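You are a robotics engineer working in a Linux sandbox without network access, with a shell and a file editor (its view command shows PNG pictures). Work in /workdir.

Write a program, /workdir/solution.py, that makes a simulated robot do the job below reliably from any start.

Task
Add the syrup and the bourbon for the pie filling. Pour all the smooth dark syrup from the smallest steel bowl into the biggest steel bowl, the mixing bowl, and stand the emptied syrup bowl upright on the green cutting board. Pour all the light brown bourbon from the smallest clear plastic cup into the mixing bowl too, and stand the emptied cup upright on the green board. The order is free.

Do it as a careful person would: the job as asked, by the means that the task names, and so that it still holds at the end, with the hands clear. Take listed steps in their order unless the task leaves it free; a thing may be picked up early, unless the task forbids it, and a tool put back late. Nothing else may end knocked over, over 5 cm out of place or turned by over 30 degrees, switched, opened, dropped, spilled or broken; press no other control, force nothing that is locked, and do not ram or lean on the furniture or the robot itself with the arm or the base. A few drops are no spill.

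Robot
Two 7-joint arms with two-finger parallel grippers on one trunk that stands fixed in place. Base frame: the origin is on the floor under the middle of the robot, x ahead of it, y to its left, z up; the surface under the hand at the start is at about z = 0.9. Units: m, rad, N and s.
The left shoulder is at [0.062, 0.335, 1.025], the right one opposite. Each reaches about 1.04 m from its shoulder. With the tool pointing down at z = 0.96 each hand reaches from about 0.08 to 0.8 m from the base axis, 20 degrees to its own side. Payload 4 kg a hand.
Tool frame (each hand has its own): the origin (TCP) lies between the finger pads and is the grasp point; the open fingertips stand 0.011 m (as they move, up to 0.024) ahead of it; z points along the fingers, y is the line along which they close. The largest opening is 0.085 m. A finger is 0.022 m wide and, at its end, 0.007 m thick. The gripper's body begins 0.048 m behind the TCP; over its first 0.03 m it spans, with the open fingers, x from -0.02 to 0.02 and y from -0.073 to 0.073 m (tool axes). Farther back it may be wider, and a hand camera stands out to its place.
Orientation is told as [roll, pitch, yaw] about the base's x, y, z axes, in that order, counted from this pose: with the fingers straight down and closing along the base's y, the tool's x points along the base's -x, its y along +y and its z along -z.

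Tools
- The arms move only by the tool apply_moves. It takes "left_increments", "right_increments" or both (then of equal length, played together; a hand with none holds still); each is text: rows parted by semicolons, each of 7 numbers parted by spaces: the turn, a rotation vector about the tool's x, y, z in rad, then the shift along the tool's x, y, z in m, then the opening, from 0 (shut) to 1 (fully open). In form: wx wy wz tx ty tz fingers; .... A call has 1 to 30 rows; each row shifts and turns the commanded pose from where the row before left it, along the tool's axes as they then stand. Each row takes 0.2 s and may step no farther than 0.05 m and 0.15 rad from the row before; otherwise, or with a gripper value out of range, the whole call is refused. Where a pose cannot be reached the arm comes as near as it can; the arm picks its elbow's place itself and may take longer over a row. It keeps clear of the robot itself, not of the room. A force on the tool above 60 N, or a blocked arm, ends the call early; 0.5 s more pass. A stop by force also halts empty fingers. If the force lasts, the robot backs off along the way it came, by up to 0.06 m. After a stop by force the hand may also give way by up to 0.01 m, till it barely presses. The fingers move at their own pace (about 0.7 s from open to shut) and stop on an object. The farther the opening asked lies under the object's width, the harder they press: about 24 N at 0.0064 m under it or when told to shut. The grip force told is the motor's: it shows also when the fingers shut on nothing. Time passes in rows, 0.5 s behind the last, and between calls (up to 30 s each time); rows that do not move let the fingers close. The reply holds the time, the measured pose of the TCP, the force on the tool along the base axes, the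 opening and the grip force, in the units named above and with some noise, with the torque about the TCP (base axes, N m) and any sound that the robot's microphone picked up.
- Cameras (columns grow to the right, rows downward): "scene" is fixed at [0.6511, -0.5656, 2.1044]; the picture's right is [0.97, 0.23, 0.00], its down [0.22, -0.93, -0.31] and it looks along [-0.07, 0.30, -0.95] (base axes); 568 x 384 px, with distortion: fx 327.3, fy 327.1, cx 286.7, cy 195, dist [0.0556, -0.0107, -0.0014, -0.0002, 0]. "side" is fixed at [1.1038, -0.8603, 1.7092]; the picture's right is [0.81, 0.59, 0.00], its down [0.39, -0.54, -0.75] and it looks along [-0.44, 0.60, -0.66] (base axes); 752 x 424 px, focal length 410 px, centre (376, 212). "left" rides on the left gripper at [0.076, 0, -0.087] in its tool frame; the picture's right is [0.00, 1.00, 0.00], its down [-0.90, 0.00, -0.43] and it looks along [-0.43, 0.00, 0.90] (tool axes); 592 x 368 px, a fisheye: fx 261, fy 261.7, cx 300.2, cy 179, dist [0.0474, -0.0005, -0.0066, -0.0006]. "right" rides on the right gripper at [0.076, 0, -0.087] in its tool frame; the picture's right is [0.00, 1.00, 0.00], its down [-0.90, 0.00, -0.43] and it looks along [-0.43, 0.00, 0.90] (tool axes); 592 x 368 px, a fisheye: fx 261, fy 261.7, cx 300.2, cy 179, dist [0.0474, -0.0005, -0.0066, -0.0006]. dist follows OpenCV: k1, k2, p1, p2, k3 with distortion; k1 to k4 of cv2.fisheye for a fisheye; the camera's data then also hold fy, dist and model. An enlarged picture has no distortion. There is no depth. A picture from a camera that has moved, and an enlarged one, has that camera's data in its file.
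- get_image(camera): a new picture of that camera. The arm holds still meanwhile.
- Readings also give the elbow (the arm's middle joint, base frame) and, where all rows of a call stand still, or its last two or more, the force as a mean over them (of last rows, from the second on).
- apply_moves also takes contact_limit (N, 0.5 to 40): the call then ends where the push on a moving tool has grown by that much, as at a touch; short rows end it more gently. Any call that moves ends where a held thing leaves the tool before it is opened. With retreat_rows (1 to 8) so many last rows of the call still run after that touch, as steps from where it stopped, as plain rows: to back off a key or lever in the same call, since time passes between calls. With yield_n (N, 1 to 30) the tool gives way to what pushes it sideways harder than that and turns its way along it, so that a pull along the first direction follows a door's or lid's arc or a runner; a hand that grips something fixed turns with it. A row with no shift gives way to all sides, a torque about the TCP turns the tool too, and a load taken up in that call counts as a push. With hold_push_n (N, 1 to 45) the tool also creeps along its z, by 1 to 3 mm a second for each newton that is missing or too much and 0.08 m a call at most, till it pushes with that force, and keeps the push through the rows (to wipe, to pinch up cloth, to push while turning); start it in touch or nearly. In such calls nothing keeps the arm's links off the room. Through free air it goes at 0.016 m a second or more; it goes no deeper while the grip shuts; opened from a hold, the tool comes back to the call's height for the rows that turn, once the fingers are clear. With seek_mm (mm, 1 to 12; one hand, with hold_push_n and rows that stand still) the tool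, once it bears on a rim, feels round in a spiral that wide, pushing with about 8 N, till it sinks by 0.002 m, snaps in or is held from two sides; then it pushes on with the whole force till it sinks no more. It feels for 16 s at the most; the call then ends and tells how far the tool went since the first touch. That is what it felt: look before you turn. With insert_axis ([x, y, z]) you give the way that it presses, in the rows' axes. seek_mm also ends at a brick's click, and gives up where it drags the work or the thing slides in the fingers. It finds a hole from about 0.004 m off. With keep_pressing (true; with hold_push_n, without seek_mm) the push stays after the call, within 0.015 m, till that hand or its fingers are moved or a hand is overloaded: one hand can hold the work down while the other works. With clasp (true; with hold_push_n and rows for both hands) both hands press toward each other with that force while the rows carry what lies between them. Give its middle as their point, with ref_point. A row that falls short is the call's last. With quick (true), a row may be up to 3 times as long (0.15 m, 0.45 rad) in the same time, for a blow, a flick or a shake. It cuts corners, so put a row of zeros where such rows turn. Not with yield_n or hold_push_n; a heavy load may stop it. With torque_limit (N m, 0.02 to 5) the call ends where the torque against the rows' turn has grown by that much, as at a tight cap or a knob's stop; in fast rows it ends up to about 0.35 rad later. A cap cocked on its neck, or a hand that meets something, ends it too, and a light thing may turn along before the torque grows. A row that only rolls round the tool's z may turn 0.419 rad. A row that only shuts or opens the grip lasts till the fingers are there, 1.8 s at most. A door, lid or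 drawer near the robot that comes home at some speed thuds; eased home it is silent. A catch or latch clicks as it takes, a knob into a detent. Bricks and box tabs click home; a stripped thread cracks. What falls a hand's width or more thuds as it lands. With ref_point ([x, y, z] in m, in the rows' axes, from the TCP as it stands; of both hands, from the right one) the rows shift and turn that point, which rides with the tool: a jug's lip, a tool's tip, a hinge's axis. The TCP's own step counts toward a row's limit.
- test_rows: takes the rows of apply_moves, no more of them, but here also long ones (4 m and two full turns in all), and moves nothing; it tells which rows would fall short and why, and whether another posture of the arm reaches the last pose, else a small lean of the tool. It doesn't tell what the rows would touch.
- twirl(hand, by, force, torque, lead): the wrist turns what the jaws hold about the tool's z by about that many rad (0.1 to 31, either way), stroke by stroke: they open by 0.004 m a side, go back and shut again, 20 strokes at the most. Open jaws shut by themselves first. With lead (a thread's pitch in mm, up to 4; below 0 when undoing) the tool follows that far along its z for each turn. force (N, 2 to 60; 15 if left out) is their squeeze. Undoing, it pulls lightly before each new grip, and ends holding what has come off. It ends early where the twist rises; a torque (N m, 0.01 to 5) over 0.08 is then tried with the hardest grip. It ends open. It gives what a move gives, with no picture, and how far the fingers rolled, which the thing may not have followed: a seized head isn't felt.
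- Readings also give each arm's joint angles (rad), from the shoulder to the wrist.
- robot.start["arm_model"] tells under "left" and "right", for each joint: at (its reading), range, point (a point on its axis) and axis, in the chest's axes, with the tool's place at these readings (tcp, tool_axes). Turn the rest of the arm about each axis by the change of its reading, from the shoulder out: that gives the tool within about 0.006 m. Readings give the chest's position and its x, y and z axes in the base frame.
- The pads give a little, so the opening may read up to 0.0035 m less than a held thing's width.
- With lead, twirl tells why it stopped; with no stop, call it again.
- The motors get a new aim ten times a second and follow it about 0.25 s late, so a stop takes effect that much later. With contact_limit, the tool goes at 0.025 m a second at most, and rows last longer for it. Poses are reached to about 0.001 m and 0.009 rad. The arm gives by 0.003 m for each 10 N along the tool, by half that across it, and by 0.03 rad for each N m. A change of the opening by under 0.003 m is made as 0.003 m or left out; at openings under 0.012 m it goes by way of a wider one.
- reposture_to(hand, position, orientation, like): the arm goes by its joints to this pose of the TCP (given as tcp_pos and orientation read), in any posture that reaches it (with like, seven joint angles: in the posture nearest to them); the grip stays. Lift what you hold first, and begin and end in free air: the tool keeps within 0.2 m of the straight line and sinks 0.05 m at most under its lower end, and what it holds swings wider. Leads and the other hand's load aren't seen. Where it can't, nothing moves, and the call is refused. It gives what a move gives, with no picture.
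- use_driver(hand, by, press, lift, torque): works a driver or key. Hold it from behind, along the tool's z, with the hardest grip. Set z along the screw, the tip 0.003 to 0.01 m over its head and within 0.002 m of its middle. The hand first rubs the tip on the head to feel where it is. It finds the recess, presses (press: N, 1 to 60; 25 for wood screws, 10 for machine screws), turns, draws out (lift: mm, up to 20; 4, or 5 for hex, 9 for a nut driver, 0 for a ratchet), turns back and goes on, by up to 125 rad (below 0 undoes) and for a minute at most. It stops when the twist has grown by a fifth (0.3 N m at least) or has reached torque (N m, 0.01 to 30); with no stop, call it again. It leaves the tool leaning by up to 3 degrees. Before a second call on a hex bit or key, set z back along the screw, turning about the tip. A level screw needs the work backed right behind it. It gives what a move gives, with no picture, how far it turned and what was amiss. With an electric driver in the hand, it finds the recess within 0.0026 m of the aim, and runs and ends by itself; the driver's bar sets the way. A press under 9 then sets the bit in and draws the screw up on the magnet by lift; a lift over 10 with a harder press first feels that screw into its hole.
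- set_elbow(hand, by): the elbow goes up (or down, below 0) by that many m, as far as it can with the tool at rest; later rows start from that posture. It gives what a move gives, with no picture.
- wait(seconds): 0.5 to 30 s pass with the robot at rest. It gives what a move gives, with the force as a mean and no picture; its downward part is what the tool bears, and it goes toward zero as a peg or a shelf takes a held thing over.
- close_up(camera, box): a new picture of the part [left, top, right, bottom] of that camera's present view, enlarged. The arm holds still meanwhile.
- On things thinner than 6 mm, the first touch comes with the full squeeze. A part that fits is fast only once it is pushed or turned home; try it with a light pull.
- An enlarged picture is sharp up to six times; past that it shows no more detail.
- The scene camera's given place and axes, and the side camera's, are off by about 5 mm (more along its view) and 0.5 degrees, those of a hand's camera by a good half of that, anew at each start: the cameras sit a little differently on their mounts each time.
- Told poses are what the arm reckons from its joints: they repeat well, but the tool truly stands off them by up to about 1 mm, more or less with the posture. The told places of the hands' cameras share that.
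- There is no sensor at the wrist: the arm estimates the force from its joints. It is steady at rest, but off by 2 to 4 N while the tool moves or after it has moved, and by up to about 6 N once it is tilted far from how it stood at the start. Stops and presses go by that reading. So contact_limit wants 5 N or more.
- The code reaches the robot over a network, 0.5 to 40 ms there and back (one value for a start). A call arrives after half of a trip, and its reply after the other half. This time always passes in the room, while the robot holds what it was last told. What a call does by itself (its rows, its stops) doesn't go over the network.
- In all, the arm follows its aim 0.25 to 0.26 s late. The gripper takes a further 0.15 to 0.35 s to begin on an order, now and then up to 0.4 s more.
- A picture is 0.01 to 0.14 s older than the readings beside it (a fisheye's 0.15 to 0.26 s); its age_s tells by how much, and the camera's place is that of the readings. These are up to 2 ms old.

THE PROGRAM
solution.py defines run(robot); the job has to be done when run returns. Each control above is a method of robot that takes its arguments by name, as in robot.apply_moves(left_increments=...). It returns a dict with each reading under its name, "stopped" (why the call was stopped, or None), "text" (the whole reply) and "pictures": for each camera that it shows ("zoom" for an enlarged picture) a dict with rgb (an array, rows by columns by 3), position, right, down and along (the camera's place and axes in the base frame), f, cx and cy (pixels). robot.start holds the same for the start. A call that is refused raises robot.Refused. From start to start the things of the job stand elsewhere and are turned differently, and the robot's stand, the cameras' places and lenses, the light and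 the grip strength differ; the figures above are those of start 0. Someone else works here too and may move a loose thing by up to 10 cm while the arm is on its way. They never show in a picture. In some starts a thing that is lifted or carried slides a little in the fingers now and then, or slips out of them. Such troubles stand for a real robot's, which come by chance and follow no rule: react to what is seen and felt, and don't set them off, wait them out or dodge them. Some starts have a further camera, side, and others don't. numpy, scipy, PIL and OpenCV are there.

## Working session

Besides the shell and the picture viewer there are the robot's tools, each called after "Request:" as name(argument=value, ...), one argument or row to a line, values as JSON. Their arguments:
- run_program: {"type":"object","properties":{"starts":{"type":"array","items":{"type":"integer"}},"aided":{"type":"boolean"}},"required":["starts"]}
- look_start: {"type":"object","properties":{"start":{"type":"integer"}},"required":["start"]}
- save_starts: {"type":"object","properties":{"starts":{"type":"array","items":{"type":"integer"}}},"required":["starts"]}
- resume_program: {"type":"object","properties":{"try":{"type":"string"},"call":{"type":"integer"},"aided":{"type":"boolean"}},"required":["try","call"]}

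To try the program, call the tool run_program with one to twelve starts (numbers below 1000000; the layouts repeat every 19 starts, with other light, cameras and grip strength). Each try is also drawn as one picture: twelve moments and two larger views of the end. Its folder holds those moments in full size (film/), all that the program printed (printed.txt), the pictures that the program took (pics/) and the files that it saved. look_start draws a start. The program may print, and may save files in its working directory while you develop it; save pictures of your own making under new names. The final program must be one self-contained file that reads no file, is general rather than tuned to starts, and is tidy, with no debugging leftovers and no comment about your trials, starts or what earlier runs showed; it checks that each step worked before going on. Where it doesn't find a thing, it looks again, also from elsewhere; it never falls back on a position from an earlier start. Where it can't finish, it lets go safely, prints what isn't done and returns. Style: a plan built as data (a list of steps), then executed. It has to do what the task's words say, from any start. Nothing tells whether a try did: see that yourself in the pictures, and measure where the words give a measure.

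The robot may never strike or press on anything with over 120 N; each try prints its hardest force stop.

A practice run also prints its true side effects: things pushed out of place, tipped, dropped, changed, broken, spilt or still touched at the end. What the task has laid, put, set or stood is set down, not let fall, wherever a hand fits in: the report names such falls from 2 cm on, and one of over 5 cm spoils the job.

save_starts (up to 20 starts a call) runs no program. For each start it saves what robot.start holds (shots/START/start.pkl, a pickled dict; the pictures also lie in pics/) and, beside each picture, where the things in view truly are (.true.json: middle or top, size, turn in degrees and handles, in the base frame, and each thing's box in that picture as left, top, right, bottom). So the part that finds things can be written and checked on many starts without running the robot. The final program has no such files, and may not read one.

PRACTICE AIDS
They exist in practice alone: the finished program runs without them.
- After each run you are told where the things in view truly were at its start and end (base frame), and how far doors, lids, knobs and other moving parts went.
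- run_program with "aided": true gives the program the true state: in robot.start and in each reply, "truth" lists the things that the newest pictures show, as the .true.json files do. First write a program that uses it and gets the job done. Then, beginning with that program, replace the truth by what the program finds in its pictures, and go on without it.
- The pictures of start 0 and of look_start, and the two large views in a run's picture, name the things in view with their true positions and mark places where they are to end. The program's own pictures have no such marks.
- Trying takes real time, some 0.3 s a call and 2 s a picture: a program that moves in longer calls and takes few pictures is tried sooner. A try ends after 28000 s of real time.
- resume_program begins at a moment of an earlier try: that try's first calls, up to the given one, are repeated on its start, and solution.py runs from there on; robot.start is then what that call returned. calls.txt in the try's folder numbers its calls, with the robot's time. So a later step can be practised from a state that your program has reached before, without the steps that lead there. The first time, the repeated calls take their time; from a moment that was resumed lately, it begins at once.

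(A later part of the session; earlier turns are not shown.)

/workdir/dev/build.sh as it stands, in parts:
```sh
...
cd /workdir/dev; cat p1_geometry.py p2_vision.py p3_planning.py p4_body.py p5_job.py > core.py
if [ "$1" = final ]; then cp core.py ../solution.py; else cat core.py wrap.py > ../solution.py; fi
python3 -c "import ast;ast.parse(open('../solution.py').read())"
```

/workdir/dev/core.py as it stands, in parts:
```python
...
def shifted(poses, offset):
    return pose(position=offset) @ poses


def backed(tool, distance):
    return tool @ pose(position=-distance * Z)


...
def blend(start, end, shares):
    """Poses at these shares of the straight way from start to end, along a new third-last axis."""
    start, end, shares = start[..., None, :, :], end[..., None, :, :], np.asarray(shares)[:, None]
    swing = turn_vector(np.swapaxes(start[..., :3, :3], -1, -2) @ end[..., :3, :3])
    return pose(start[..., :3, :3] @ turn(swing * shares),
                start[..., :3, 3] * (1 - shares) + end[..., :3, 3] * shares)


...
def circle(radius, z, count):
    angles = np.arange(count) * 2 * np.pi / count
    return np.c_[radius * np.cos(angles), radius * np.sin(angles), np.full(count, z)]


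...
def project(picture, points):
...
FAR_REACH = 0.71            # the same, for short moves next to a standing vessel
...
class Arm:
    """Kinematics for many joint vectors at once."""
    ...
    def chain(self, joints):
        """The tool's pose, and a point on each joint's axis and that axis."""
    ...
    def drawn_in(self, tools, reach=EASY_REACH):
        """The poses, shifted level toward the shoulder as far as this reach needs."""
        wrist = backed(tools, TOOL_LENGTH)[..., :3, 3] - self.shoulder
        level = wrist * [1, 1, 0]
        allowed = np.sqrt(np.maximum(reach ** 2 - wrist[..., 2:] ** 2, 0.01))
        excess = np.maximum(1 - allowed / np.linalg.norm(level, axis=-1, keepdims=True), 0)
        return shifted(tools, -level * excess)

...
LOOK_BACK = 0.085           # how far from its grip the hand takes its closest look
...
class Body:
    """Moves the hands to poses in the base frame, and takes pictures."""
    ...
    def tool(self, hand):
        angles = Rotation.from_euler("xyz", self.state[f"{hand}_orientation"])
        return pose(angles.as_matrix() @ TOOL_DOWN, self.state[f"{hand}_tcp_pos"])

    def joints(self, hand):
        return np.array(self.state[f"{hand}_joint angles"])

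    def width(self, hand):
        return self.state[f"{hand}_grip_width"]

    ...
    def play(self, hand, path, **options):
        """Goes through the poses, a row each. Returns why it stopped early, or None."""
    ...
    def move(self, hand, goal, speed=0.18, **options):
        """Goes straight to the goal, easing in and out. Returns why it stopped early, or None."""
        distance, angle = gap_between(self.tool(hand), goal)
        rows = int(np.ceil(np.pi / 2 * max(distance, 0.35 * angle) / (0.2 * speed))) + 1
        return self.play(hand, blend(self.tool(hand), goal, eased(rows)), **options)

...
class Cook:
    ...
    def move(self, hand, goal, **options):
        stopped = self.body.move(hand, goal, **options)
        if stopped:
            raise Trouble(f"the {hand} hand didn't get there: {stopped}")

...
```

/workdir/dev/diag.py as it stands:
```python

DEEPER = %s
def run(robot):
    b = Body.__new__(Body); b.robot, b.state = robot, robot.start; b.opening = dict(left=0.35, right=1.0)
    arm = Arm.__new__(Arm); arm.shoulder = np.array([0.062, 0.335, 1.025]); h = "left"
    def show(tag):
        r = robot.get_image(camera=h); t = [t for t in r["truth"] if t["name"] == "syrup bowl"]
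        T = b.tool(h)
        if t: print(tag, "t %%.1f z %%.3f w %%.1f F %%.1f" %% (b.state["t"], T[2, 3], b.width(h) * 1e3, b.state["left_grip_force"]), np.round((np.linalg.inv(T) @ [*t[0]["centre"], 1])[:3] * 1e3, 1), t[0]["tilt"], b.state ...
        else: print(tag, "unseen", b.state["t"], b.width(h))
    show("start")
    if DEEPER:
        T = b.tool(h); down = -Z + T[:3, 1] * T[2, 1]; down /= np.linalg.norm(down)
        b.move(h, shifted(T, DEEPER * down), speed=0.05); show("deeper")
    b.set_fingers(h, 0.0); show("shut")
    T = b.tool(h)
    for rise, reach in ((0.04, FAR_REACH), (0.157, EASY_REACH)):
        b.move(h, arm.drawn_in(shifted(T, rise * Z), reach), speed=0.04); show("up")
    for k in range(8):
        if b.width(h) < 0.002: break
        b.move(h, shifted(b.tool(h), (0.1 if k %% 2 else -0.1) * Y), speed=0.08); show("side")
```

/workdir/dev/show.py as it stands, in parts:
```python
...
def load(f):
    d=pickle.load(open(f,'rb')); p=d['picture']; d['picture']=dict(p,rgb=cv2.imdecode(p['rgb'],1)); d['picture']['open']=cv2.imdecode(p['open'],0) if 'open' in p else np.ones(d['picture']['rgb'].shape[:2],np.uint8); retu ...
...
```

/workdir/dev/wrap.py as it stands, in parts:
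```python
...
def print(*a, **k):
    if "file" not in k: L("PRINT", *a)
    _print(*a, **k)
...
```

Request:
resume_program(
  try="026_start2007",
  call=29,
  aided=true,
)

```text
start 2007: the program ran to its end; ended at 55 s after 8 calls; force stops 0; side effects: spilled 76 ml or g; syrup bowl was dropped, not set down; something was spilt; picture: runs/027_start2007/film.png
truly, at the start (base frame, m): syrup bowl middle [0.834, 0.28, 0.924], turned -33.0 degrees; mixing bowl middle [0.525, -0.198, 0.969], turned 90.0 degrees; green cutting board top [0.467, -0.364, 0.914], turned 90.0 degrees; portion cup middle [0.997, -0.172, 0.923], turned -143.0 degrees; chocolate chip bowl middle [0.438, 0.404, 0.929], turned 90.0 degrees; side towel middle [0.275, 0.351, 0.919], its own corners [[0.189, 0.233, 0.932], [0.227, 0.248, 0.925], [0.308, 0.246, 0.932], [0.302, 0.241, 0.927]], 15% lying open; pecan bowl middle [0.52, 0.245, 0.926], turned 90.0 degrees; egg yolk middle [0.397, 0.041, 0.909]; egg bowl middle [0.408, 0.02, 0.929], turned 90.0 degrees; egg yolk middle [0.432, 0.02, 0.909]; sugar cup middle [0.56, 0.052, 0.938], turned 90.0 degrees; egg yolk middle [0.396, 0.0, 0.909]; butter cup middle [0.663, 0.113, 0.938], turned 90.0 degrees; cutting board middle [0.467, -0.364, 0.908], turned 92.0 degrees; non-slip mat middle [0.514, -0.335, 0.901], turned 91.0 degrees; balloon whisk middle [0.479, -0.483, 0.942], turned -2.0 degrees
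truly, at the end (base frame, m): syrup bowl middle [0.756, 0.179, 0.924], turned -20.0 degrees; mixing bowl middle [0.525, -0.198, 0.969], turned 90.0 degrees; portion cup middle [0.997, -0.172, 0.923], turned -143.0 degrees; butter cup middle [0.663, 0.113, 0.938], turned 90.0 degrees; pecan bowl middle [0.52, 0.245, 0.926], turned 90.0 degrees; sugar cup middle [0.56, 0.052, 0.938], turned 90.0 degrees; rubber spatula middle [0.472, -0.599, 0.92], turned 1.0 degrees; balloon whisk middle [0.479, -0.483, 0.942], turned -2.0 degrees; pastry shell middle [0.517, -0.887, 0.927], turned 90.0 degrees; tart dish middle [0.517, -0.887, 0.922], turned 90.0 degrees; chocolate chip bowl middle [0.438, 0.404, 0.929], turned 90.0 degrees; sheet pan middle [0.517, -0.905, 0.913], turned 87.0 degrees
start t 45.6 z 0.952 w 30.0 F 0.0 [-30.8 -55.9  40.2] 0 None
shut t 48.0 z 0.953 w 5.6 F 19.8 [-23.8 -49.7  40.7] 5 None
up t 50.3 z 0.992 w 5.6 F 20.6 [-25.3 -48.4  43.4] 1 None
up t 55.3 z 1.108 w 0.0 F 16.9 [-89.2 118.2 124.8] 0 stopped in row 23 (left hand): the held thing left the tool; the commanded pose is now the measured one
```

```bash
cd /workdir; python - <<'E'
d=open('dev/diag.py').read()
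d=d.replace('''        b.move(h, arm.drawn_in(shifted(T, rise * Z), reach), speed=0.04); show("up")
''','''        goal = arm.drawn_in(shifted(T, rise * Z), reach)
        if rise < 0.1 or not FINE: b.move(h, goal, speed=0.04); show("up")
        else:
            for p in blend(b.tool(h), goal, np.linspace(0, 1, 13)[1:]):
                if b.width(h) < 0.002: break
                b.play(h, p[None]); show("fine")
''').replace("DEEPER = %s","DEEPER, FINE = %s")
open('dev/diag.py','w').write(d)
open('solution.py','w').write(open('dev/core.py').read()+d%"0, True")
E
```

```text
(no output)
```

Request:
resume_program(
  try="026_start2007",
  call=29,
  aided=true,
)

```text
start 2007: the program ran to its end; ended at 82 s after 46 calls; force stops 0; side effects: syrup bowl is still touched; picture: runs/028_start2007/film.png
truly, at the start (base frame, m): syrup bowl middle [0.834, 0.28, 0.924], turned -33.0 degrees; mixing bowl middle [0.525, -0.198, 0.969], turned 90.0 degrees; green cutting board top [0.467, -0.364, 0.914], turned 90.0 degrees; portion cup middle [0.997, -0.172, 0.923], turned -143.0 degrees; chocolate chip bowl middle [0.438, 0.404, 0.929], turned 90.0 degrees; side towel middle [0.275, 0.351, 0.919], its own corners [[0.189, 0.233, 0.932], [0.227, 0.248, 0.925], [0.308, 0.246, 0.932], [0.302, 0.241, 0.927]], 15% lying open; pecan bowl middle [0.52, 0.245, 0.926], turned 90.0 degrees; egg yolk middle [0.397, 0.041, 0.909]; egg bowl middle [0.408, 0.02, 0.929], turned 90.0 degrees; egg yolk middle [0.432, 0.02, 0.909]; sugar cup middle [0.56, 0.052, 0.938], turned 90.0 degrees; egg yolk middle [0.396, 0.0, 0.909]; butter cup middle [0.663, 0.113, 0.938], turned 90.0 degrees; cutting board middle [0.467, -0.364, 0.908], turned 92.0 degrees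; non-slip mat middle [0.514, -0.335, 0.901], turned 91.0 degrees; balloon whisk middle [0.479, -0.483, 0.942], turned -2.0 degrees
truly, at the end (base frame, m): syrup bowl middle [0.831, 0.27, 1.071], turned -37.0 degrees; mixing bowl middle [0.525, -0.198, 0.969], turned 90.0 degrees; portion cup middle [0.997, -0.172, 0.923], turned -143.0 degrees; butter cup middle [0.663, 0.113, 0.938], turned 90.0 degrees; pecan bowl middle [0.52, 0.245, 0.926], turned 90.0 degrees; sugar cup middle [0.56, 0.052, 0.938], turned 90.0 degrees; rubber spatula middle [0.472, -0.599, 0.92], turned 1.0 degrees; balloon whisk middle [0.479, -0.483, 0.942], turned -2.0 degrees; pastry shell middle [0.517, -0.887, 0.927], turned 90.0 degrees; tart dish middle [0.517, -0.887, 0.922], turned 90.0 degrees; chocolate chip bowl middle [0.438, 0.404, 0.929], turned 90.0 degrees; sheet pan middle [0.517, -0.905, 0.913], turned 87.0 degrees
start t 45.6 z 0.953 w 30.0 F 0.1 [-30.9 -55.8  40.4] 0 None
shut t 48.0 z 0.953 w 5.6 F 20.0 [-23.9 -49.9  40.6] 5 None
up t 50.3 z 0.992 w 5.6 F 19.3 [-25.3 -47.9  43.4] 1 None
fine t 51.1 z 1.001 w 5.6 F 19.5 [-25.7 -48.   43.9] 1 None
fine t 51.8 z 1.012 w 5.6 F 20.0 [-25.  -47.7  43.6] 1 None
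fine t 52.6 z 1.022 w 5.6 F 19.7 [-25.  -47.5  43.6] 1 None
fine t 53.3 z 1.031 w 5.6 F 20.1 [-25.8 -47.7  43.8] 1 None
fine t 54.1 z 1.040 w 5.6 F 19.8 [-25.5 -48.1  44.2] 1 None
fine t 54.8 z 1.051 w 5.6 F 19.8 [-25.4 -47.8  43.3] 1 None
fine t 55.6 z 1.061 w 5.6 F 19.8 [-25.2 -47.2  43.4] 1 None
fine t 56.3 z 1.071 w 5.6 F 19.7 [-25.8 -47.5  43.9] 1 None
fine t 57.4 z 1.080 w 5.6 F 19.7 [-25.5 -48.1  43.9] 1 None
fine t 58.2 z 1.091 w 5.6 F 19.1 [-25.7 -48.1  43.5] 1 None
fine t 59.0 z 1.100 w 5.6 F 19.7 [-25.7 -46.9  44.1] 1 None
fine t 59.7 z 1.111 w 5.6 F 19.9 [-26.2 -48.   44. ] 1 None
side t 62.6 z 1.110 w 5.6 F 19.7 [-30.9 -43.2  49.1] 6 None
side t 65.3 z 1.111 w 5.6 F 20.4 [-32.1 -42.9  49.1] 6 None
side t 68.1 z 1.110 w 5.6 F 20.0 [-31.4 -42.6  49.8] 6 None
side t 70.8 z 1.110 w 5.6 F 19.9 [-31.6 -43.1  48.8] 6 None
side t 73.6 z 1.110 w 5.6 F 19.7 [-31.6 -43.2  49. ] 6 None
side t 76.3 z 1.111 w 5.6 F 20.3 [-31.5 -42.5  48.6] 6 None
side t 79.1 z 1.109 w 5.6 F 19.8 [-31.6 -42.7  48.8] 6 None
side t 81.8 z 1.110 w 5.6 F 20.2 [-31.9 -43.   48.5] 6 None
```

```bash
cd /workdir; python - <<'E'
d=open('dev/diag.py').read().replace("range(8)","range(2)")
open('dev/diag.py','w').write(d)
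open('solution.py','w').write(open('dev/core.py').read()+d%"0.010, False")
E
```

```text
(no output)
```

Request:
resume_program(
  try="026_start2007",
  call=29,
  aided=true,
)

```text
start 2007: the program ran to its end; ended at 63 s after 14 calls; force stops 0; side effects: syrup bowl is still touched; picture: runs/029_start2007/film.png
truly, at the start (base frame, m): syrup bowl middle [0.834, 0.28, 0.924], turned -33.0 degrees; mixing bowl middle [0.525, -0.198, 0.969], turned 90.0 degrees; green cutting board top [0.467, -0.364, 0.914], turned 90.0 degrees; portion cup middle [0.997, -0.172, 0.923], turned -143.0 degrees; chocolate chip bowl middle [0.438, 0.404, 0.929], turned 90.0 degrees; side towel middle [0.275, 0.351, 0.919], its own corners [[0.189, 0.233, 0.932], [0.227, 0.248, 0.925], [0.308, 0.246, 0.932], [0.302, 0.241, 0.927]], 15% lying open; pecan bowl middle [0.52, 0.245, 0.926], turned 90.0 degrees; egg yolk middle [0.397, 0.041, 0.909]; egg bowl middle [0.408, 0.02, 0.929], turned 90.0 degrees; egg yolk middle [0.432, 0.02, 0.909]; sugar cup middle [0.56, 0.052, 0.938], turned 90.0 degrees; egg yolk middle [0.396, 0.0, 0.909]; butter cup middle [0.663, 0.113, 0.938], turned 90.0 degrees; cutting board middle [0.467, -0.364, 0.908], turned 92.0 degrees; non-slip mat middle [0.514, -0.335, 0.901], turned 91.0 degrees; balloon whisk middle [0.479, -0.483, 0.942], turned -2.0 degrees
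truly, at the end (base frame, m): syrup bowl middle [0.829, 0.272, 1.082], turned -35.0 degrees; mixing bowl middle [0.525, -0.198, 0.969], turned 90.0 degrees; portion cup middle [0.997, -0.172, 0.923], turned -143.0 degrees; butter cup middle [0.663, 0.113, 0.938], turned 90.0 degrees; pecan bowl middle [0.52, 0.245, 0.926], turned 90.0 degrees; sugar cup middle [0.56, 0.052, 0.938], turned 90.0 degrees; rubber spatula middle [0.472, -0.599, 0.92], turned 1.0 degrees; balloon whisk middle [0.479, -0.483, 0.942], turned -2.0 degrees; pastry shell middle [0.517, -0.887, 0.927], turned 90.0 degrees; tart dish middle [0.517, -0.887, 0.922], turned 90.0 degrees; chocolate chip bowl middle [0.438, 0.404, 0.929], turned 90.0 degrees; sheet pan middle [0.517, -0.905, 0.913], turned 87.0 degrees
start t 45.6 z 0.953 w 30.0 F 0.1 [-30.9 -55.8  40.4] 0 None
deeper t 46.8 z 0.942 w 30.0 F 0.1 [-23.8 -56.4  32.2] 0 None
shut t 49.1 z 0.944 w 6.4 F 21.0 [-20.5 -47.6  32.3] 2 None
up t 51.5 z 0.983 w 6.4 F 20.8 [-20.4 -46.8  32.5] 1 None
up t 57.0 z 1.101 w 6.4 F 21.5 [-20.7 -47.2  32.1] 2 None
side t 59.8 z 1.101 w 6.4 F 20.5 [-20.9 -47.4  32.9] 2 None
side t 62.5 z 1.101 w 6.4 F 21.2 [-20.6 -47.3  31.9] 2 None
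```

Request:
resume_program(
  try="025_start111",
  call=29,
  aided=true,
)

```text
start 111: the program ran to its end; ended at 62 s after 14 calls; force stops 0; side effects: syrup bowl is still touched; picture: runs/030_start111/film.png
truly, at the start (base frame, m): syrup bowl middle [0.801, 0.197, 0.924], turned 47.0 degrees; mixing bowl middle [0.575, -0.298, 0.969], turned 90.0 degrees; green cutting board top [0.517, -0.464, 0.914], turned 90.0 degrees; portion cup middle [0.98, -0.231, 0.923], turned -37.0 degrees; side towel middle [0.325, 0.251, 0.919], its own corners [[0.239, 0.133, 0.932], [0.277, 0.148, 0.925], [0.358, 0.146, 0.932], [0.352, 0.141, 0.927]], 15% lying open; chocolate chip bowl middle [0.488, 0.304, 0.929], turned 90.0 degrees; pecan bowl middle [0.57, 0.145, 0.926], turned 90.0 degrees; egg bowl middle [0.458, -0.08, 0.929], turned 90.0 degrees; egg yolk middle [0.446, -0.1, 0.909]; egg yolk middle [0.447, -0.059, 0.909]; egg yolk middle [0.482, -0.08, 0.909]
truly, at the end (base frame, m): syrup bowl middle [0.807, 0.199, 1.076], turned 50.0 degrees; mixing bowl middle [0.575, -0.298, 0.969], turned 90.0 degrees; green cutting board top [0.517, -0.464, 0.914], turned 90.0 degrees; portion cup middle [0.98, -0.231, 0.923], turned -37.0 degrees; pecan bowl middle [0.57, 0.145, 0.926], turned 90.0 degrees; butter cup middle [0.713, 0.013, 0.938], turned 90.0 degrees; chocolate chip bowl middle [0.488, 0.304, 0.929], turned 90.0 degrees; balloon whisk middle [0.529, -0.583, 0.942], turned -2.0 degrees; sugar cup middle [0.61, -0.048, 0.938], turned 90.0 degrees; rubber spatula middle [0.522, -0.699, 0.92], turned 1.0 degrees
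start t 44.5 z 0.952 w 29.9 F 0.1 [-26.5  50.9  40.6] 0 None
deeper t 45.7 z 0.942 w 29.9 F 0.1 [-19.3  51.3  32.9] 0 None
shut t 48.1 z 0.944 w 5.5 F 25.3 [-20.3  48.3  32. ] 1 None
up t 50.5 z 0.983 w 5.5 F 24.9 [-20.3  47.9  31.7] 1 None
up t 56.0 z 1.101 w 4.8 F 23.7 [-18.   48.2  41.9] 9 None
side t 58.8 z 1.101 w 4.8 F 23.8 [-18.3  47.8  41.8] 9 None
side t 61.6 z 1.101 w 4.8 F 23.3 [-18.4  47.9  42.2] 9 None
```

Request:
resume_program(
  try="026_start2006",
  call=31,
  aided=true,
)

```text
start 2006: the program ran to its end; ended at 65 s after 14 calls; force stops 0; side effects: syrup bowl is still touched; picture: runs/031_start2006/film.png
truly, at the start (base frame, m): syrup bowl middle [0.738, 0.265, 0.924], turned -73.0 degrees; mixing bowl middle [0.525, -0.298, 0.969], turned 90.0 degrees; green cutting board top [0.467, -0.464, 0.914], turned 90.0 degrees; portion cup middle [0.939, -0.098, 0.923], turned -48.0 degrees; chocolate chip bowl middle [0.438, 0.304, 0.929], turned 90.0 degrees; side towel middle [0.275, 0.251, 0.919], its own corners [[0.189, 0.133, 0.932], [0.227, 0.148, 0.925], [0.308, 0.146, 0.932], [0.302, 0.141, 0.927]], 15% lying open; pecan bowl middle [0.52, 0.145, 0.926], turned 90.0 degrees; egg bowl middle [0.408, -0.08, 0.929], turned 90.0 degrees; egg yolk middle [0.396, -0.1, 0.909]; egg yolk middle [0.397, -0.059, 0.909]; egg yolk middle [0.432, -0.08, 0.909]
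truly, at the end (base frame, m): syrup bowl middle [0.735, 0.267, 1.078], turned -69.0 degrees; mixing bowl middle [0.525, -0.298, 0.969], turned 90.0 degrees; green cutting board top [0.467, -0.464, 0.914], turned 90.0 degrees; portion cup middle [0.939, -0.098, 0.923], turned -48.0 degrees; butter cup middle [0.663, 0.013, 0.938], turned 90.0 degrees; pecan bowl middle [0.52, 0.145, 0.926], turned 90.0 degrees; chocolate chip bowl middle [0.438, 0.304, 0.929], turned 90.0 degrees; sugar cup middle [0.56, -0.048, 0.938], turned 90.0 degrees; balloon whisk middle [0.479, -0.583, 0.942], turned -2.0 degrees; rubber spatula middle [0.472, -0.699, 0.92], turned 1.0 degrees; egg yolk middle [0.432, -0.08, 0.909]
start t 48.5 z 0.952 w 29.9 F 0.1 [-23.1 -46.3  41.9] 0 None
deeper t 49.7 z 0.943 w 29.9 F 0.1 [-16.  -46.3  34.2] 0 None
shut t 52.1 z 0.942 w 6.5 F 33.5 [-19.7 -46.9  29.3] 1 None
up t 54.4 z 0.983 w 6.5 F 33.1 [-20.7 -47.5  31.1] 1 None
up t 59.8 z 1.099 w 6.5 F 33.5 [-20.5 -46.8  31.2] 1 None
side t 62.5 z 1.099 w 6.5 F 33.4 [-21.2 -47.5  30.7] 1 None
side t 65.3 z 1.099 w 6.1 F 33.1 [-20.8 -47.4  34.1] 4 None
```

```bash
cd /workdir/dev; cp /tmp/solution_v2.py ../solution.py; cat > t_sink.py <<'E'
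import glob,pickle,re,os,numpy as np
from core import *
for run in sorted(glob.glob('../runs/01[89]_*')+glob.glob('../runs/02[1-3]_*')):
    log=open(run+'/log.txt').read(); o=[]; ref=None
    for f in sorted(glob.glob(run+'/d_*_held.pkl')):
        d=pickle.load(open(f,'rb'))
        if d['vessel']!='syrup bowl' or not d['true']: continue
        n=int(f.split('/')[-1][2:5]); m=re.search(r'held %d syrup bowl score (\S+) w \(?([0-9.]+)'%n,log)
        inv=np.linalg.inv(d['tool']); c=inv[:3]@[*d['true']['centre'],1]
        if ref is None: ref=inv@d['frame']
        s=(c-ref[:3]@[0,0,-.0235,1])@ref[:3,2]*-1e3
        est=(np.linalg.inv(d['found'])@d['tool'])[:3]@[0,0,0.012,1]-np.linalg.inv(ref)[:3]@[0,0,0.012,1]
        o.append('%4.0f/%3.0f(%s)'%(est[2]*1e3,s,m.group(1)))
    print('%-12s'%run[8:],*o[:5])
E
python t_sink.py; grep -h "grip syrup" ../runs/02[1-3]*/log.txt ../runs/019*/log.txt | awk '{print $5,$6}' | sort | uniq -c; cat t_fill.py | head -40
```

```text
018_start13    10/  7(0.73)   10/  9(0.64)    8/  6(0.68)   11/  9(0.64)   12/ 29(0.45)
018_start14     3/ -1(0.77)   14/  6(0.66)   14/  5(0.71)    2/  2(0.69)    5/  1(0.64)
018_start15     0/  0(0.79)    8/  6(0.72)    0/  4(0.78)    7/  5(0.66)   12/ 13(0.66)
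018_start16     9/  1(0.72)    9/  1(0.73)    1/ -2(0.67)    4/ -1(0.68)    5/ -0(0.76)
018_start3     -6/ -1(0.80)   -6/ -0(0.67)  -12/ -2(0.71)   -5/ -0(0.69)   -6/  0(0.72)
018_start7      6/  0(0.81)    8/  0(0.73)    1/ -1(0.75)    5/ -1(0.69)    6/ -1(0.72)
019_start19     5/  0(0.78)    8/  0(0.70)   -5/ -0(0.74)    2/ -2(0.64)    2/ -2(0.72)
019_start20     3/  0(0.80)    8/ -0(0.71)   -1/ -1(0.76)    4/ -1(0.66)    1/ -1(0.73)
019_start21    -3/ -1(0.79)   -0/ -1(0.64)   -7/ -2(0.73)   -5/ -2(0.64)   -2/ -1(0.68)
019_start23     0/ -1(0.78)    3/ -1(0.69)   -5/ -5(0.68)    0/ -2(0.64)   -0/ -2(0.70)
019_start25     4/  0(0.83)    8/  1(0.72)   -1/ -1(0.75)    5/ -0(0.67)    5/ -1(0.67)
019_start27     8/  2(0.77)    7/  1(0.69)   -3/ -1(0.75)    6/ -1(0.66)    7/ -0(0.68)
019_start29     3/ -0(0.81)    6/ -1(0.72)   -3/ -3(0.77)    3/ -2(0.65)    4/ -1(0.74)
019_start30    -3/ -0(0.81)    2/ -1(0.68)   -7/ -1(0.68)   -1/ -2(0.62)    1/ -1(0.67)
019_start31    -4/ -0(0.77)   -0/ -0(0.66)  -10/ -2(0.64)   -5/ -1(0.64)   -3/ -1(0.71)
019_start32    -3/ -0(0.78)    0/ -0(0.72)   -8/ -1(0.75)   -2/ -1(0.68)   -2/ -1(0.72)
019_start34    -3/ -1(0.80)    2/ -0(0.75)   -9/ -2(0.67)   -1/ -1(0.70)    1/  2(0.71)
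019_start36     0/  2(0.78)    7/  5(0.67)   -5/  2(0.70)   -5/  2(0.71)   -5/  2(0.70)
021_start22    -3/ -1(0.79)    1/ -1(0.66)   -7/ -1(0.73)   -2/ -1(0.64)   -1/ -1(0.71)
021_start24    -1/ -0(0.75)   -1/ -0(0.69)   -7/ -2(0.67)   -1/ -1(0.63)   -2/  0(0.74)
021_start26     2/ -0(0.73)    7/  1(0.69)   -3/ -1(0.68)    4/ -0(0.62)    5/  1(0.62)
021_start28    -2/ -1(0.80)    3/  0(0.71)   -5/ -0(0.69)    0/ -1(0.64)    0/ -1(0.72)
021_start29    -3/ -1(0.80)    1/ -0(0.70)   -7/ -2(0.76)   -5/ -2(0.64)   -2/ -2(0.74)
021_start30    -2/  0(0.80)    6/  3(0.70)   -5/  1(0.67)    0/  0(0.62)    1/  0(0.67)
021_start33     4/  1(0.76)    5/  1(0.67)   -3/ -1(0.72)    2/ -1(0.63)    1/ -0(0.69)
021_start35     1/ -0(0.77)    1/  0(0.75)   -8/ -1(0.65)   -3/ -2(0.72)   -3/ -2(0.77)
021_start37    -1/ -1(0.76)    2/ -0(0.68)   -6/ -2(0.66)   -4/ -2(0.65)   -3/ -1(0.74)
021_start41    -0/ -1(0.81)    3/ -1(0.70)   -8/ -2(0.66)   -1/ -1(0.69)   -2/ -0(0.72)
022_start38     3/ -0(0.78)    2/  0(0.73)    3/  0(0.76)   -5/ -1(0.69)   -1/ -1(0.73)
022_start39     2/  4(0.77)   15/ 13(0.74)   17/ 13(0.73)    3/ 10(0.67)   -4/ 20(0.57)
022_start43     0/ -0(0.75)    1/  0(0.73)    1/  0(0.73)    1/ -0(0.73)    1/  0(0.73)
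022_start44    -2/ -1(0.75)    5/  7(0.76)    6/  7(0.73)   -4/  4(0.68)   -1/  5(0.70)
022_start48     1/ -1(0.76)    3/  0(0.74)    5/ -0(0.70)   -6/ -1(0.68)   -2/ -1(0.67)
022_start49    -2/ -0(0.69)   -0/ -0(0.75)   -2/ -1(0.74)   -6/ -2(0.74)   -4/ -2(0.73)
022_start50     4/ -1(0.76)    5/ -0(0.79)    4/ -0(0.78)   -4/ -0(0.77)    1/ -1(0.75)
022_start52     4/  1(0.76)   10/  2(0.71)    8/  2(0.60)   -4/ -1(0.68)    0/ -1(0.56)
022_start55     0/ -0(0.81)    5/ -0(0.70)    4/ -0(0.70)   -5/  1(0.67)    1/ -1(0.65)
022_start60     0/ -0(0.72)    1/  0(0.77)    0/ -0(0.75)   -6/ -1(0.68)   -2/ -1(0.74)
023_start43     1/  1(0.75)    2/  0(0.73)    3/  1(0.74)   -7/ -2(0.68)   -2/ -0(0.70)
023_start50     3/  0(0.75)    4/  0(0.79)    3/ -1(0.78)   -5/  0(0.78)    1/ -1(0.75)
023_start54     1/  0(0.77)    2/ -0(0.68)    4/ -0(0.70)   -4/ -2(0.62)    1/ -1(0.66)
023_start61    -2/ -1(0.78)   -0/ -0(0.76)    1/ -1(0.73)   -4/ -1(0.70)   -1/ -1(0.70)
     35 left 0
      1 left 1
      8 left 3
      1 right 0
      1 right 3
from show import *
import glob
for f in sorted(glob.glob('../runs/0[01][067]_start*/log.txt'),key=lambda f:int(f.split('start')[1].split('/')[0])):
    out=[]
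    for name in ('syrup bowl','bourbon cup'):
        ds=[load(g) for g in sorted(glob.glob(f[:-7]+'d_*_measure.pkl'))]
        ds=[d for d in ds if d['vessel']==name and d['camera'] in HANDS][:2]
        if not ds: continue
        v=V[name]; res=[]
        for d in ds[1:]:
            best=(0,)
            for dep in np.arange(0.004,0.04,0.001):
                fr=pose(position=d['found']-dep*Z)
                pl=Plan(d['picture'],fr,v.rim,0.0007)
                r=np.linalg.norm(pl.points-fr[:3,3],axis=-1)
                R,G,B=np.moveaxis(pl.rgb,-1,0); br=(R>1.2*G+2)&(R>1.2*B+2)
                off=pl.points-fr[:3,3]; ang=np.arctan2(off[...,1],off[...,0])
                ex,ey=pl.edges; al=ex*np.cos(2*ang)+ey*np.sin(2*ang)
                for rad in np.arange(0.55,0.98,0.01)*v.rim:
                    s=br[(r<rad)&(r>rad-0.003)].mean()-br[(r>rad)&(r<rad+0.003)].mean()
                    if s>best[0]: best=(s,dep,rad)
            res.append('%.2f depth %.0f r %.0f'%(best[0],best[1]*1e3,best[2]*1e3))
        out.append(name[:5]+' '+' | '.join(res))
    print(f.split('/')[2],out)
```

```bash
cd /workdir; sed -n 88,130p runs/026_start2005/calls.txt | tr '\n' ';'
```

```text
88 157.2 s apply_moves;89 161.8 s apply_moves;90 166.3 s wait;91 166.3 s close_up;92 172.5 s apply_moves;93 172.5 s close_up;94 172.7 s close_up;95 172.7 s close_up;96 179.3 s apply_moves;97 179.3 s close_up;98 179.3 s close_up;99 182.4 s apply_moves;100 182.4 s close_up;101 183.7 s apply_moves;102 187.2 s apply_moves;103 188.6 s apply_moves;104 189.6 s wait;105 191.7 s apply_moves;106 193.2 s wait;107 195.9 s apply_moves;108 197.4 s wait;109 198.3 s apply_moves;110 199.8 s wait;111 200.7 s apply_moves;112 202.8 s apply_moves;113 203.7 s set_elbow;114 204.4 s apply_moves;115 220.9 s reposture_to;116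 220.9 s get_image;117 221.1 s close_up;118 221.2 s get_image;119 222.4 s close_up;120 222.5 s get_image;121 223.7 s close_up;122 223.8 s get_image;123 223.9 s close_up;124 224.1 s get_image;125 225.2 s get_image;126 225.3 s close_up;127 225.4 s close_up;128 225.5 s get_image;129 225.6 s close_up;130 225.7 s close_up;
```

View /workdir/runs/026_start2005/film.png

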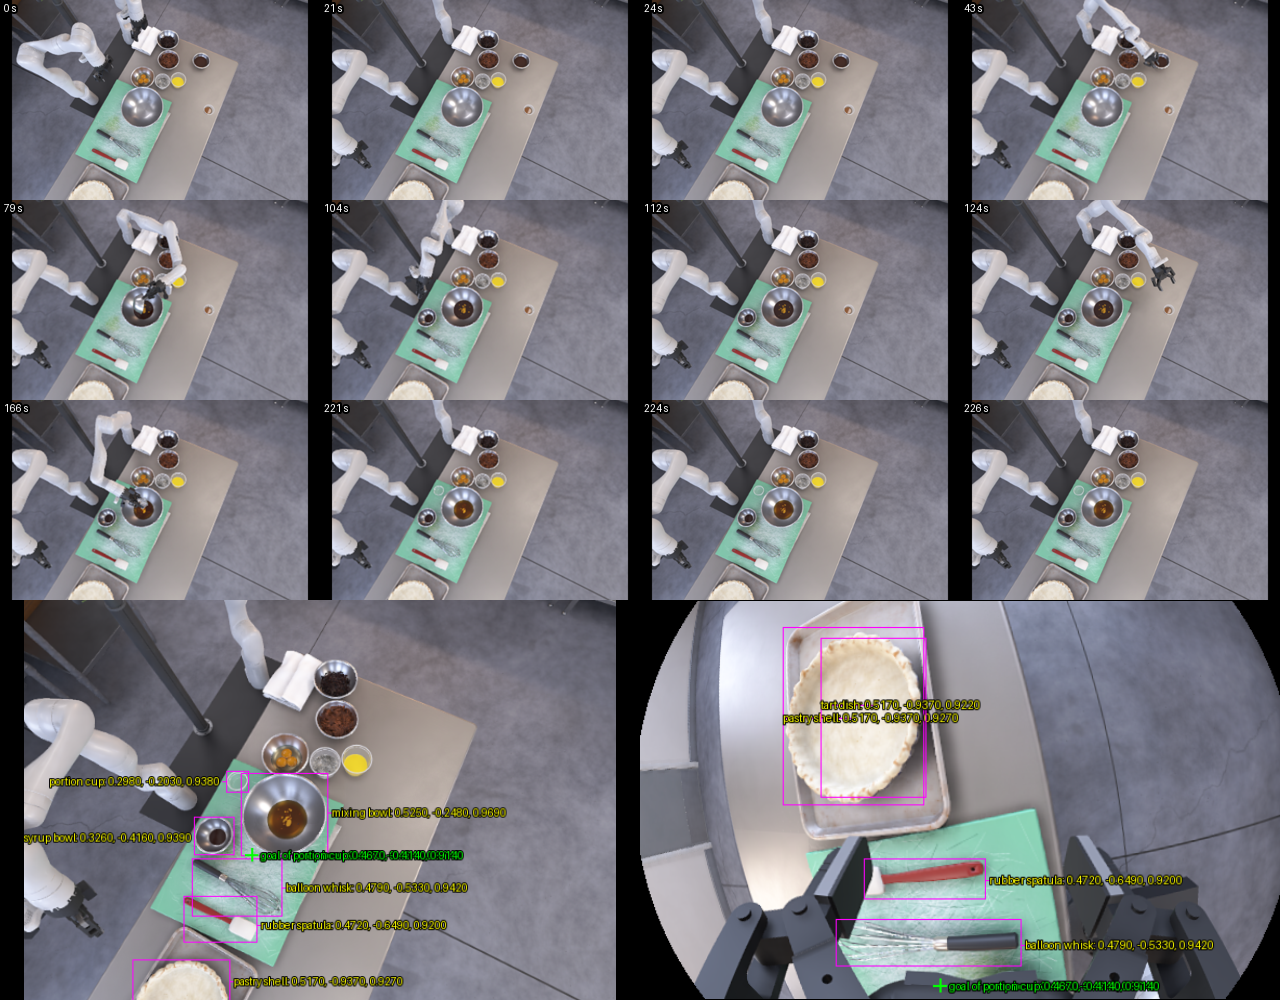

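```bash
cd /workdir; cat > /tmp/d2.py <<'E'

def run(robot):
    b = Body.__new__(Body); b.robot, b.state = robot, robot.start; b.opening = dict(left=1.0, right=1.0)
    arm = Arm.__new__(Arm); arm.shoulder = np.array([0.062, 0.335, 1.025]); h = "left"
    T = b.tool(h); print(np.round(T, 3), b.joints(h), b.state["left_elbow"], b.joints("right"))
    back = arm.drawn_in(backed(T, LOOK_BACK), FAR_REACH); print(np.round(back[:3, 3], 3))
    print(b.move(h, back, speed=0.08)); print(b.state["text"])
E
cat dev/core.py /tmp/d2.py > solution.py; cd dev; python - <<'E'
import glob,re
for run in sorted(glob.glob('../runs/019_*')+glob.glob('../runs/02[1-3]_*')):
    log=open(run+'/log.txt').read()
    a=re.search(r'fingers \d+ \w+ 0.0 w (\S+)',log).group(1); w=re.findall(r'held \d+ syrup bowl score \S+ w \(?([0-9.]+)',log)[:2]
    c=re.search(r'fingers \d+ \w+ 0.74 w (\S+)',log); cw=re.findall(r'held \d+ bourbon cup score \S+ w \(?([0-9.]+)',log)[:2]
    print(run[-2:],[round((float(x)-float(a))*1e3,1) for x in w],[round((float(x)-float(c.group(1)))*1e3,1) for x in cw] if c else '',end='; ')
E
```

```text
19 [0.0, 0.0] [0.0, 0.0]; 20 [0.0, 0.0] [0.0, 0.0]; 21 [0.0, 0.0] [-0.4, -0.8]; 23 [0.0, 0.0] [0.0, 0.0]; 25 [0.0, 0.0] [0.0, 0.0]; 27 [0.0, 0.0] [0.0, 0.0]; 29 [0.0, 0.0] [0.0, 0.0]; 30 [0.0, 0.0] [0.0, -0.4]; 31 [0.0, 0.0] [0.0, 0.0]; 32 [0.0, 0.0] [0.0, 0.0]; 34 [-0.3, -0.3] [0.0, 0.0]; 36 [-0.8, -1.1] [0.0, 0.0]; 22 [0.0, 0.0] [0.0, 0.0]; 24 [-0.4, -0.4] [-0.4, -0.8]; 26 [0.0, 0.0] [0.0, -0.5]; 28 [0.0, 0.0] [0.0, 0.0]; 29 [0.0, 0.0] [0.0, 0.0]; 30 [-0.4, -0.8] [-0.7, -1.1]; 33 [0.0, 0.0] [0.0, 0.0]; 35 [0.0, 0.0] [-0.4, -0.4]; 37 [0.0, 0.0] [0.0, 0.0]; 41 [0.0, 0.0] [-0.4, -0.4]; 38 [0.0, 0.0] [0.0, 0.0]; 39 [-1.6, -2.0] [0.0, 0.0]; 43 [0.0, 0.4] [0.0, 0.0]; 44 [0.0, -0.6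] [0.0, 0.0]; 48 [0.0, 0.0] [0.0, 0.0]; 49 [0.0, 0.0] [0.0, 0.0]; 50 [0.0, 0.0] [0.0, 0.0]; 52 [0.0, 0.0] [0.0, 0.0]; 55 [0.0, 0.0] [-0.3, -0.3]; 60 [0.0, 0.0] [-0.3, -0.3]; 43 [0.0, 0.0] [0.0, 0.0]; 50 [0.0, 0.0] [0.0, 0.0]; 54 [0.0, 0.0] [0.0, 0.0]; 61 [0.0, 0.0] [0.0, 0.0]; 
```

Request:
resume_program(
  try="026_start2005",
  call=104,
  aided=true,
)

```text
start 2005: the program ran to its end; ended at 194 s after 1 calls; force stops 0; side effects: none; picture: runs/032_start2005/film.png
truly, at the start (base frame, m): syrup bowl middle [0.756, 0.299, 0.924], turned 135.0 degrees; mixing bowl middle [0.525, -0.248, 0.969], turned 90.0 degrees; green cutting board top [0.467, -0.414, 0.914], turned 90.0 degrees; portion cup middle [0.957, -0.044, 0.923], turned -10.0 degrees; egg bowl middle [0.408, -0.03, 0.929], turned 90.0 degrees; egg yolk middle [0.397, -0.009, 0.909]; egg yolk middle [0.432, -0.03, 0.909]; egg yolk middle [0.396, -0.05, 0.909]; pecan bowl middle [0.52, 0.195, 0.926], turned 90.0 degrees; sugar cup middle [0.56, 0.002, 0.938], turned 90.0 degrees; side towel middle [0.275, 0.301, 0.919], its own corners [[0.189, 0.183, 0.932], [0.227, 0.198, 0.925], [0.308, 0.196, 0.932], [0.302, 0.192, 0.927]], 15% lying open; chocolate chip bowl middle [0.438, 0.354, 0.929], turned 90.0 degrees; cutting board middle [0.467, -0.414, 0.908], turned 92.0 degrees
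truly, at the end (base frame, m): syrup bowl middle [0.326, -0.416, 0.939], turned 27.0 degrees; mixing bowl middle [0.525, -0.248, 0.969], turned 90.0 degrees; green cutting board top [0.467, -0.414, 0.914], turned 90.0 degrees; portion cup middle [0.297, -0.205, 0.938], turned -7.0 degrees; egg yolk middle [0.396, -0.05, 0.909]; egg bowl middle [0.408, -0.03, 0.929], turned 90.0 degrees; egg yolk middle [0.397, -0.009, 0.909]; egg yolk middle [0.432, -0.03, 0.909]; cutting board middle [0.467, -0.414, 0.908], turned 92.0 degrees; non-slip mat middle [0.514, -0.385, 0.901], turned 91.0 degrees; sugar cup middle [0.56, 0.002, 0.938], turned 90.0 degrees; balloon whisk middle [0.479, -0.533, 0.942], turned -2.0 degrees; rubber spatula middle [0.472, -0.649, 0.92], turned 2.0 degrees; pastry shell middle [0.517, -0.937, 0.927], turned 90.0 degrees; tart dish middle [0.517, -0.937, 0.922], turned 90.0 degrees
[[ 0.388 -0.359  0.849  0.302]
 [-0.153 -0.933 -0.325 -0.201]
 [ 0.909 -0.004 -0.418  0.948]
 [ 0.     0.     0.     1.   ]] [ 1.426  0.723 -0.278  1.901 -1.463 -1.208  0.614] [0.1061, 0.0569, 1.3421] [-0.97   0.047  0.175  1.353 -0.009  1.304 -0.689]
[ 0.23  -0.173  0.983]
the arm fell short
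t: 193.6
left_tcp_pos: [0.2416, -0.1782, 0.9781]
left_orientation: [-0.007, 1.14, 2.766]
left_ft_force: [0.1, -1.0, -1.2]
left_moment: [0.14, -0.15, 0.01]
left_grip_width: 0.0852
left_grip_force: 0.0
left_joint angles: [1.532, 0.644, -0.333, 1.937, -1.6, -1.306, 0.637]
left_elbow: [0.0749, 0.0799, 1.363]
left hand out of reach, approached as far as the arm can: row 8 (row 8: the arm would meet the robot's body; short by 0.006 m and 0.0 rad)
right_tcp_pos: [0.2567, -0.7489, 1.2185]
right_orientation: [-0.291, 0.333, 1.26]
right_ft_force: [1.6, -0.3, -0.6]
right_moment: [0.36, 0.24, -0.39]
right_grip_width: 0.0852
right_grip_force: 0.0
right_joint angles: [-0.97, 0.047, 0.175, 1.353, -0.009, 1.304, -0.689]
right_elbow: [0.0671, -0.3501, 1.445]
left joints allow a turn about the tool's z of: [2.269, -0.698]
chest position: [-0.0, -0.0001, 1.0249]
chest axes: [[1.0, 0.0, 0.0], [0.0, 1.0, 0.0], [0.0, 0.0, 1.0]]
```

```bash
cd /workdir/dev; cat > t_mast.py <<'E'
import pickle,glob,cv2,numpy as np
from core import *
fs=sorted(glob.glob('../shots/*/start.pkl'))[:40]; ims=[]
s=pickle.load(open(fs[0],'rb')); a=Arm(s,'left'); print(np.round(a.chain(np.array([1.532,0.644,-0.333,1.937,-1.6,-1.306,0.637]))[1],3))
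for f in fs[:3]:
    s=pickle.load(open(f,'rb'))
    for c in ('scene','side'):
        p=s['pictures'][c]; im=p['rgb'][...,::-1].copy()
        for x,col in ((0,(0,0,255)),(-0.05,(0,255,0)),(-0.1,(255,0,0))):
            for u in project(p,np.array([[x,0,z] for z in np.arange(0.9,1.6,0.1)])): cv2.circle(im,(int(u[0]),int(u[1])),2,col,-1)
        ims.append(cv2.resize(im,(640,400)))
cv2.imwrite('/tmp/a.png',np.vstack([np.hstack(ims[i:i+2]) for i in (0,2,4)]))
E
python t_mast.py; cat t_plan.py
```

```text
[[ 0.06   0.33   0.896]
 [ 0.066  0.33   1.025]
 [ 0.077  0.204  1.193]
 [ 0.076  0.08   1.362]
 [ 0.01  -0.024  1.194]
 [-0.02  -0.077  1.107]
 [ 0.122 -0.132  1.037]]
import pickle,json,sys,time,types
from core import *
import core
def world(s):
    st=pickle.load(open(f'../shots/{s}/start.pkl','rb')); T={}
    import glob
    for f in glob.glob(f'../shots/{s}/pics/*.true.json'):
        d=json.load(open(f)); d=d if isinstance(d,list) else d['things']
        for t in d: T[t['name']]=t
    c=Cook(types.SimpleNamespace(start=st)); k=c.kitchen; c.body.state=dict(st)
    for h in HANDS:
        a=c.body.arms[h]; c.body.state[h+'_joint angles']=[np.radians(65)*np.sign(a.shoulder[1])*a.axes[0,2],0.05,0,1.35,0,1.3,-0.7]
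    m=np.array(T['mixing bowl']['centre'][:2]); k.rims[MIXING_BOWL]=np.r_[m,1.022]
    k.others=[(np.r_[m+o,.976 if r<.07 else .956],r) for o,r in (((-.117,.218),.088),((-.005,.443),.08),((-.087,.602),.088),((.035,.25),.058),((.138,.311),.058))]
    b=m+[-.058,-.166]; R=turn_about(Z,np.radians(2))
    k.corners=np.array([[-.235,-.305,0],[.235,-.305,0],[.235,.305,0],[-.235,.305,0]])@R.T+np.r_[b,BOARD_Z]
    def box(c,hx,hy): return np.array([(c[0]+x,c[1]+y,0) for x in np.arange(-hx,hx,.003) for y in np.arange(-hy,hy,.003)])
    k.slim=np.vstack([box(m+[-.046,-.285],.155,.017),box(m+[-.053,-.40],.13,.025)]); k.bulky=box(m+[.03,-.29],.085,.04)
    return c,T
if __name__=='__main__':
  for s in map(int,sys.argv[1:]):
    c,T=world(s); k=c.kitchen; o=[]
    k.rims[BOURBON_CUP]=np.r_[T['portion cup']['centre'][:2],.945]; k.rims[SYRUP_BOWL]=np.r_[T['syrup bowl']['centre'][:2],.948]
    for v in (SYRUP_BOWL,BOURBON_CUP):
        t=time.time(); hand,grip,pick=c.choose_grip(v); t=time.time()-t
        P=c.planner(hand,v); held=np.linalg.inv(grip.tool)
        pour=P.pour(v,grip,held,pick.last_joints,pick.stops[-1],k.rims[MIXING_BOWL]); sp=k.spots(v)
        stand=P.stand(v,held,pour.last_joints,pour.stops[0],sp); f=(stand.stops[-1]@held)[:3,3]; k.rims[v]=f
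        room=sp[np.linalg.norm(sp[:,:2]-f[:2],axis=1).argmin(),2]
        o.append('%s%d pick %.1f pour %.1f stand %.1f at %s room %.0f (%.0fs)'%(hand[0],v.grips.index(grip),pick.cost,pour.cost,stand.cost,(f[:2]-k.rims[MIXING_BOWL][:2]).round(2),room*1e3,t))
    print(s,' | '.join(o),flush=True)
```

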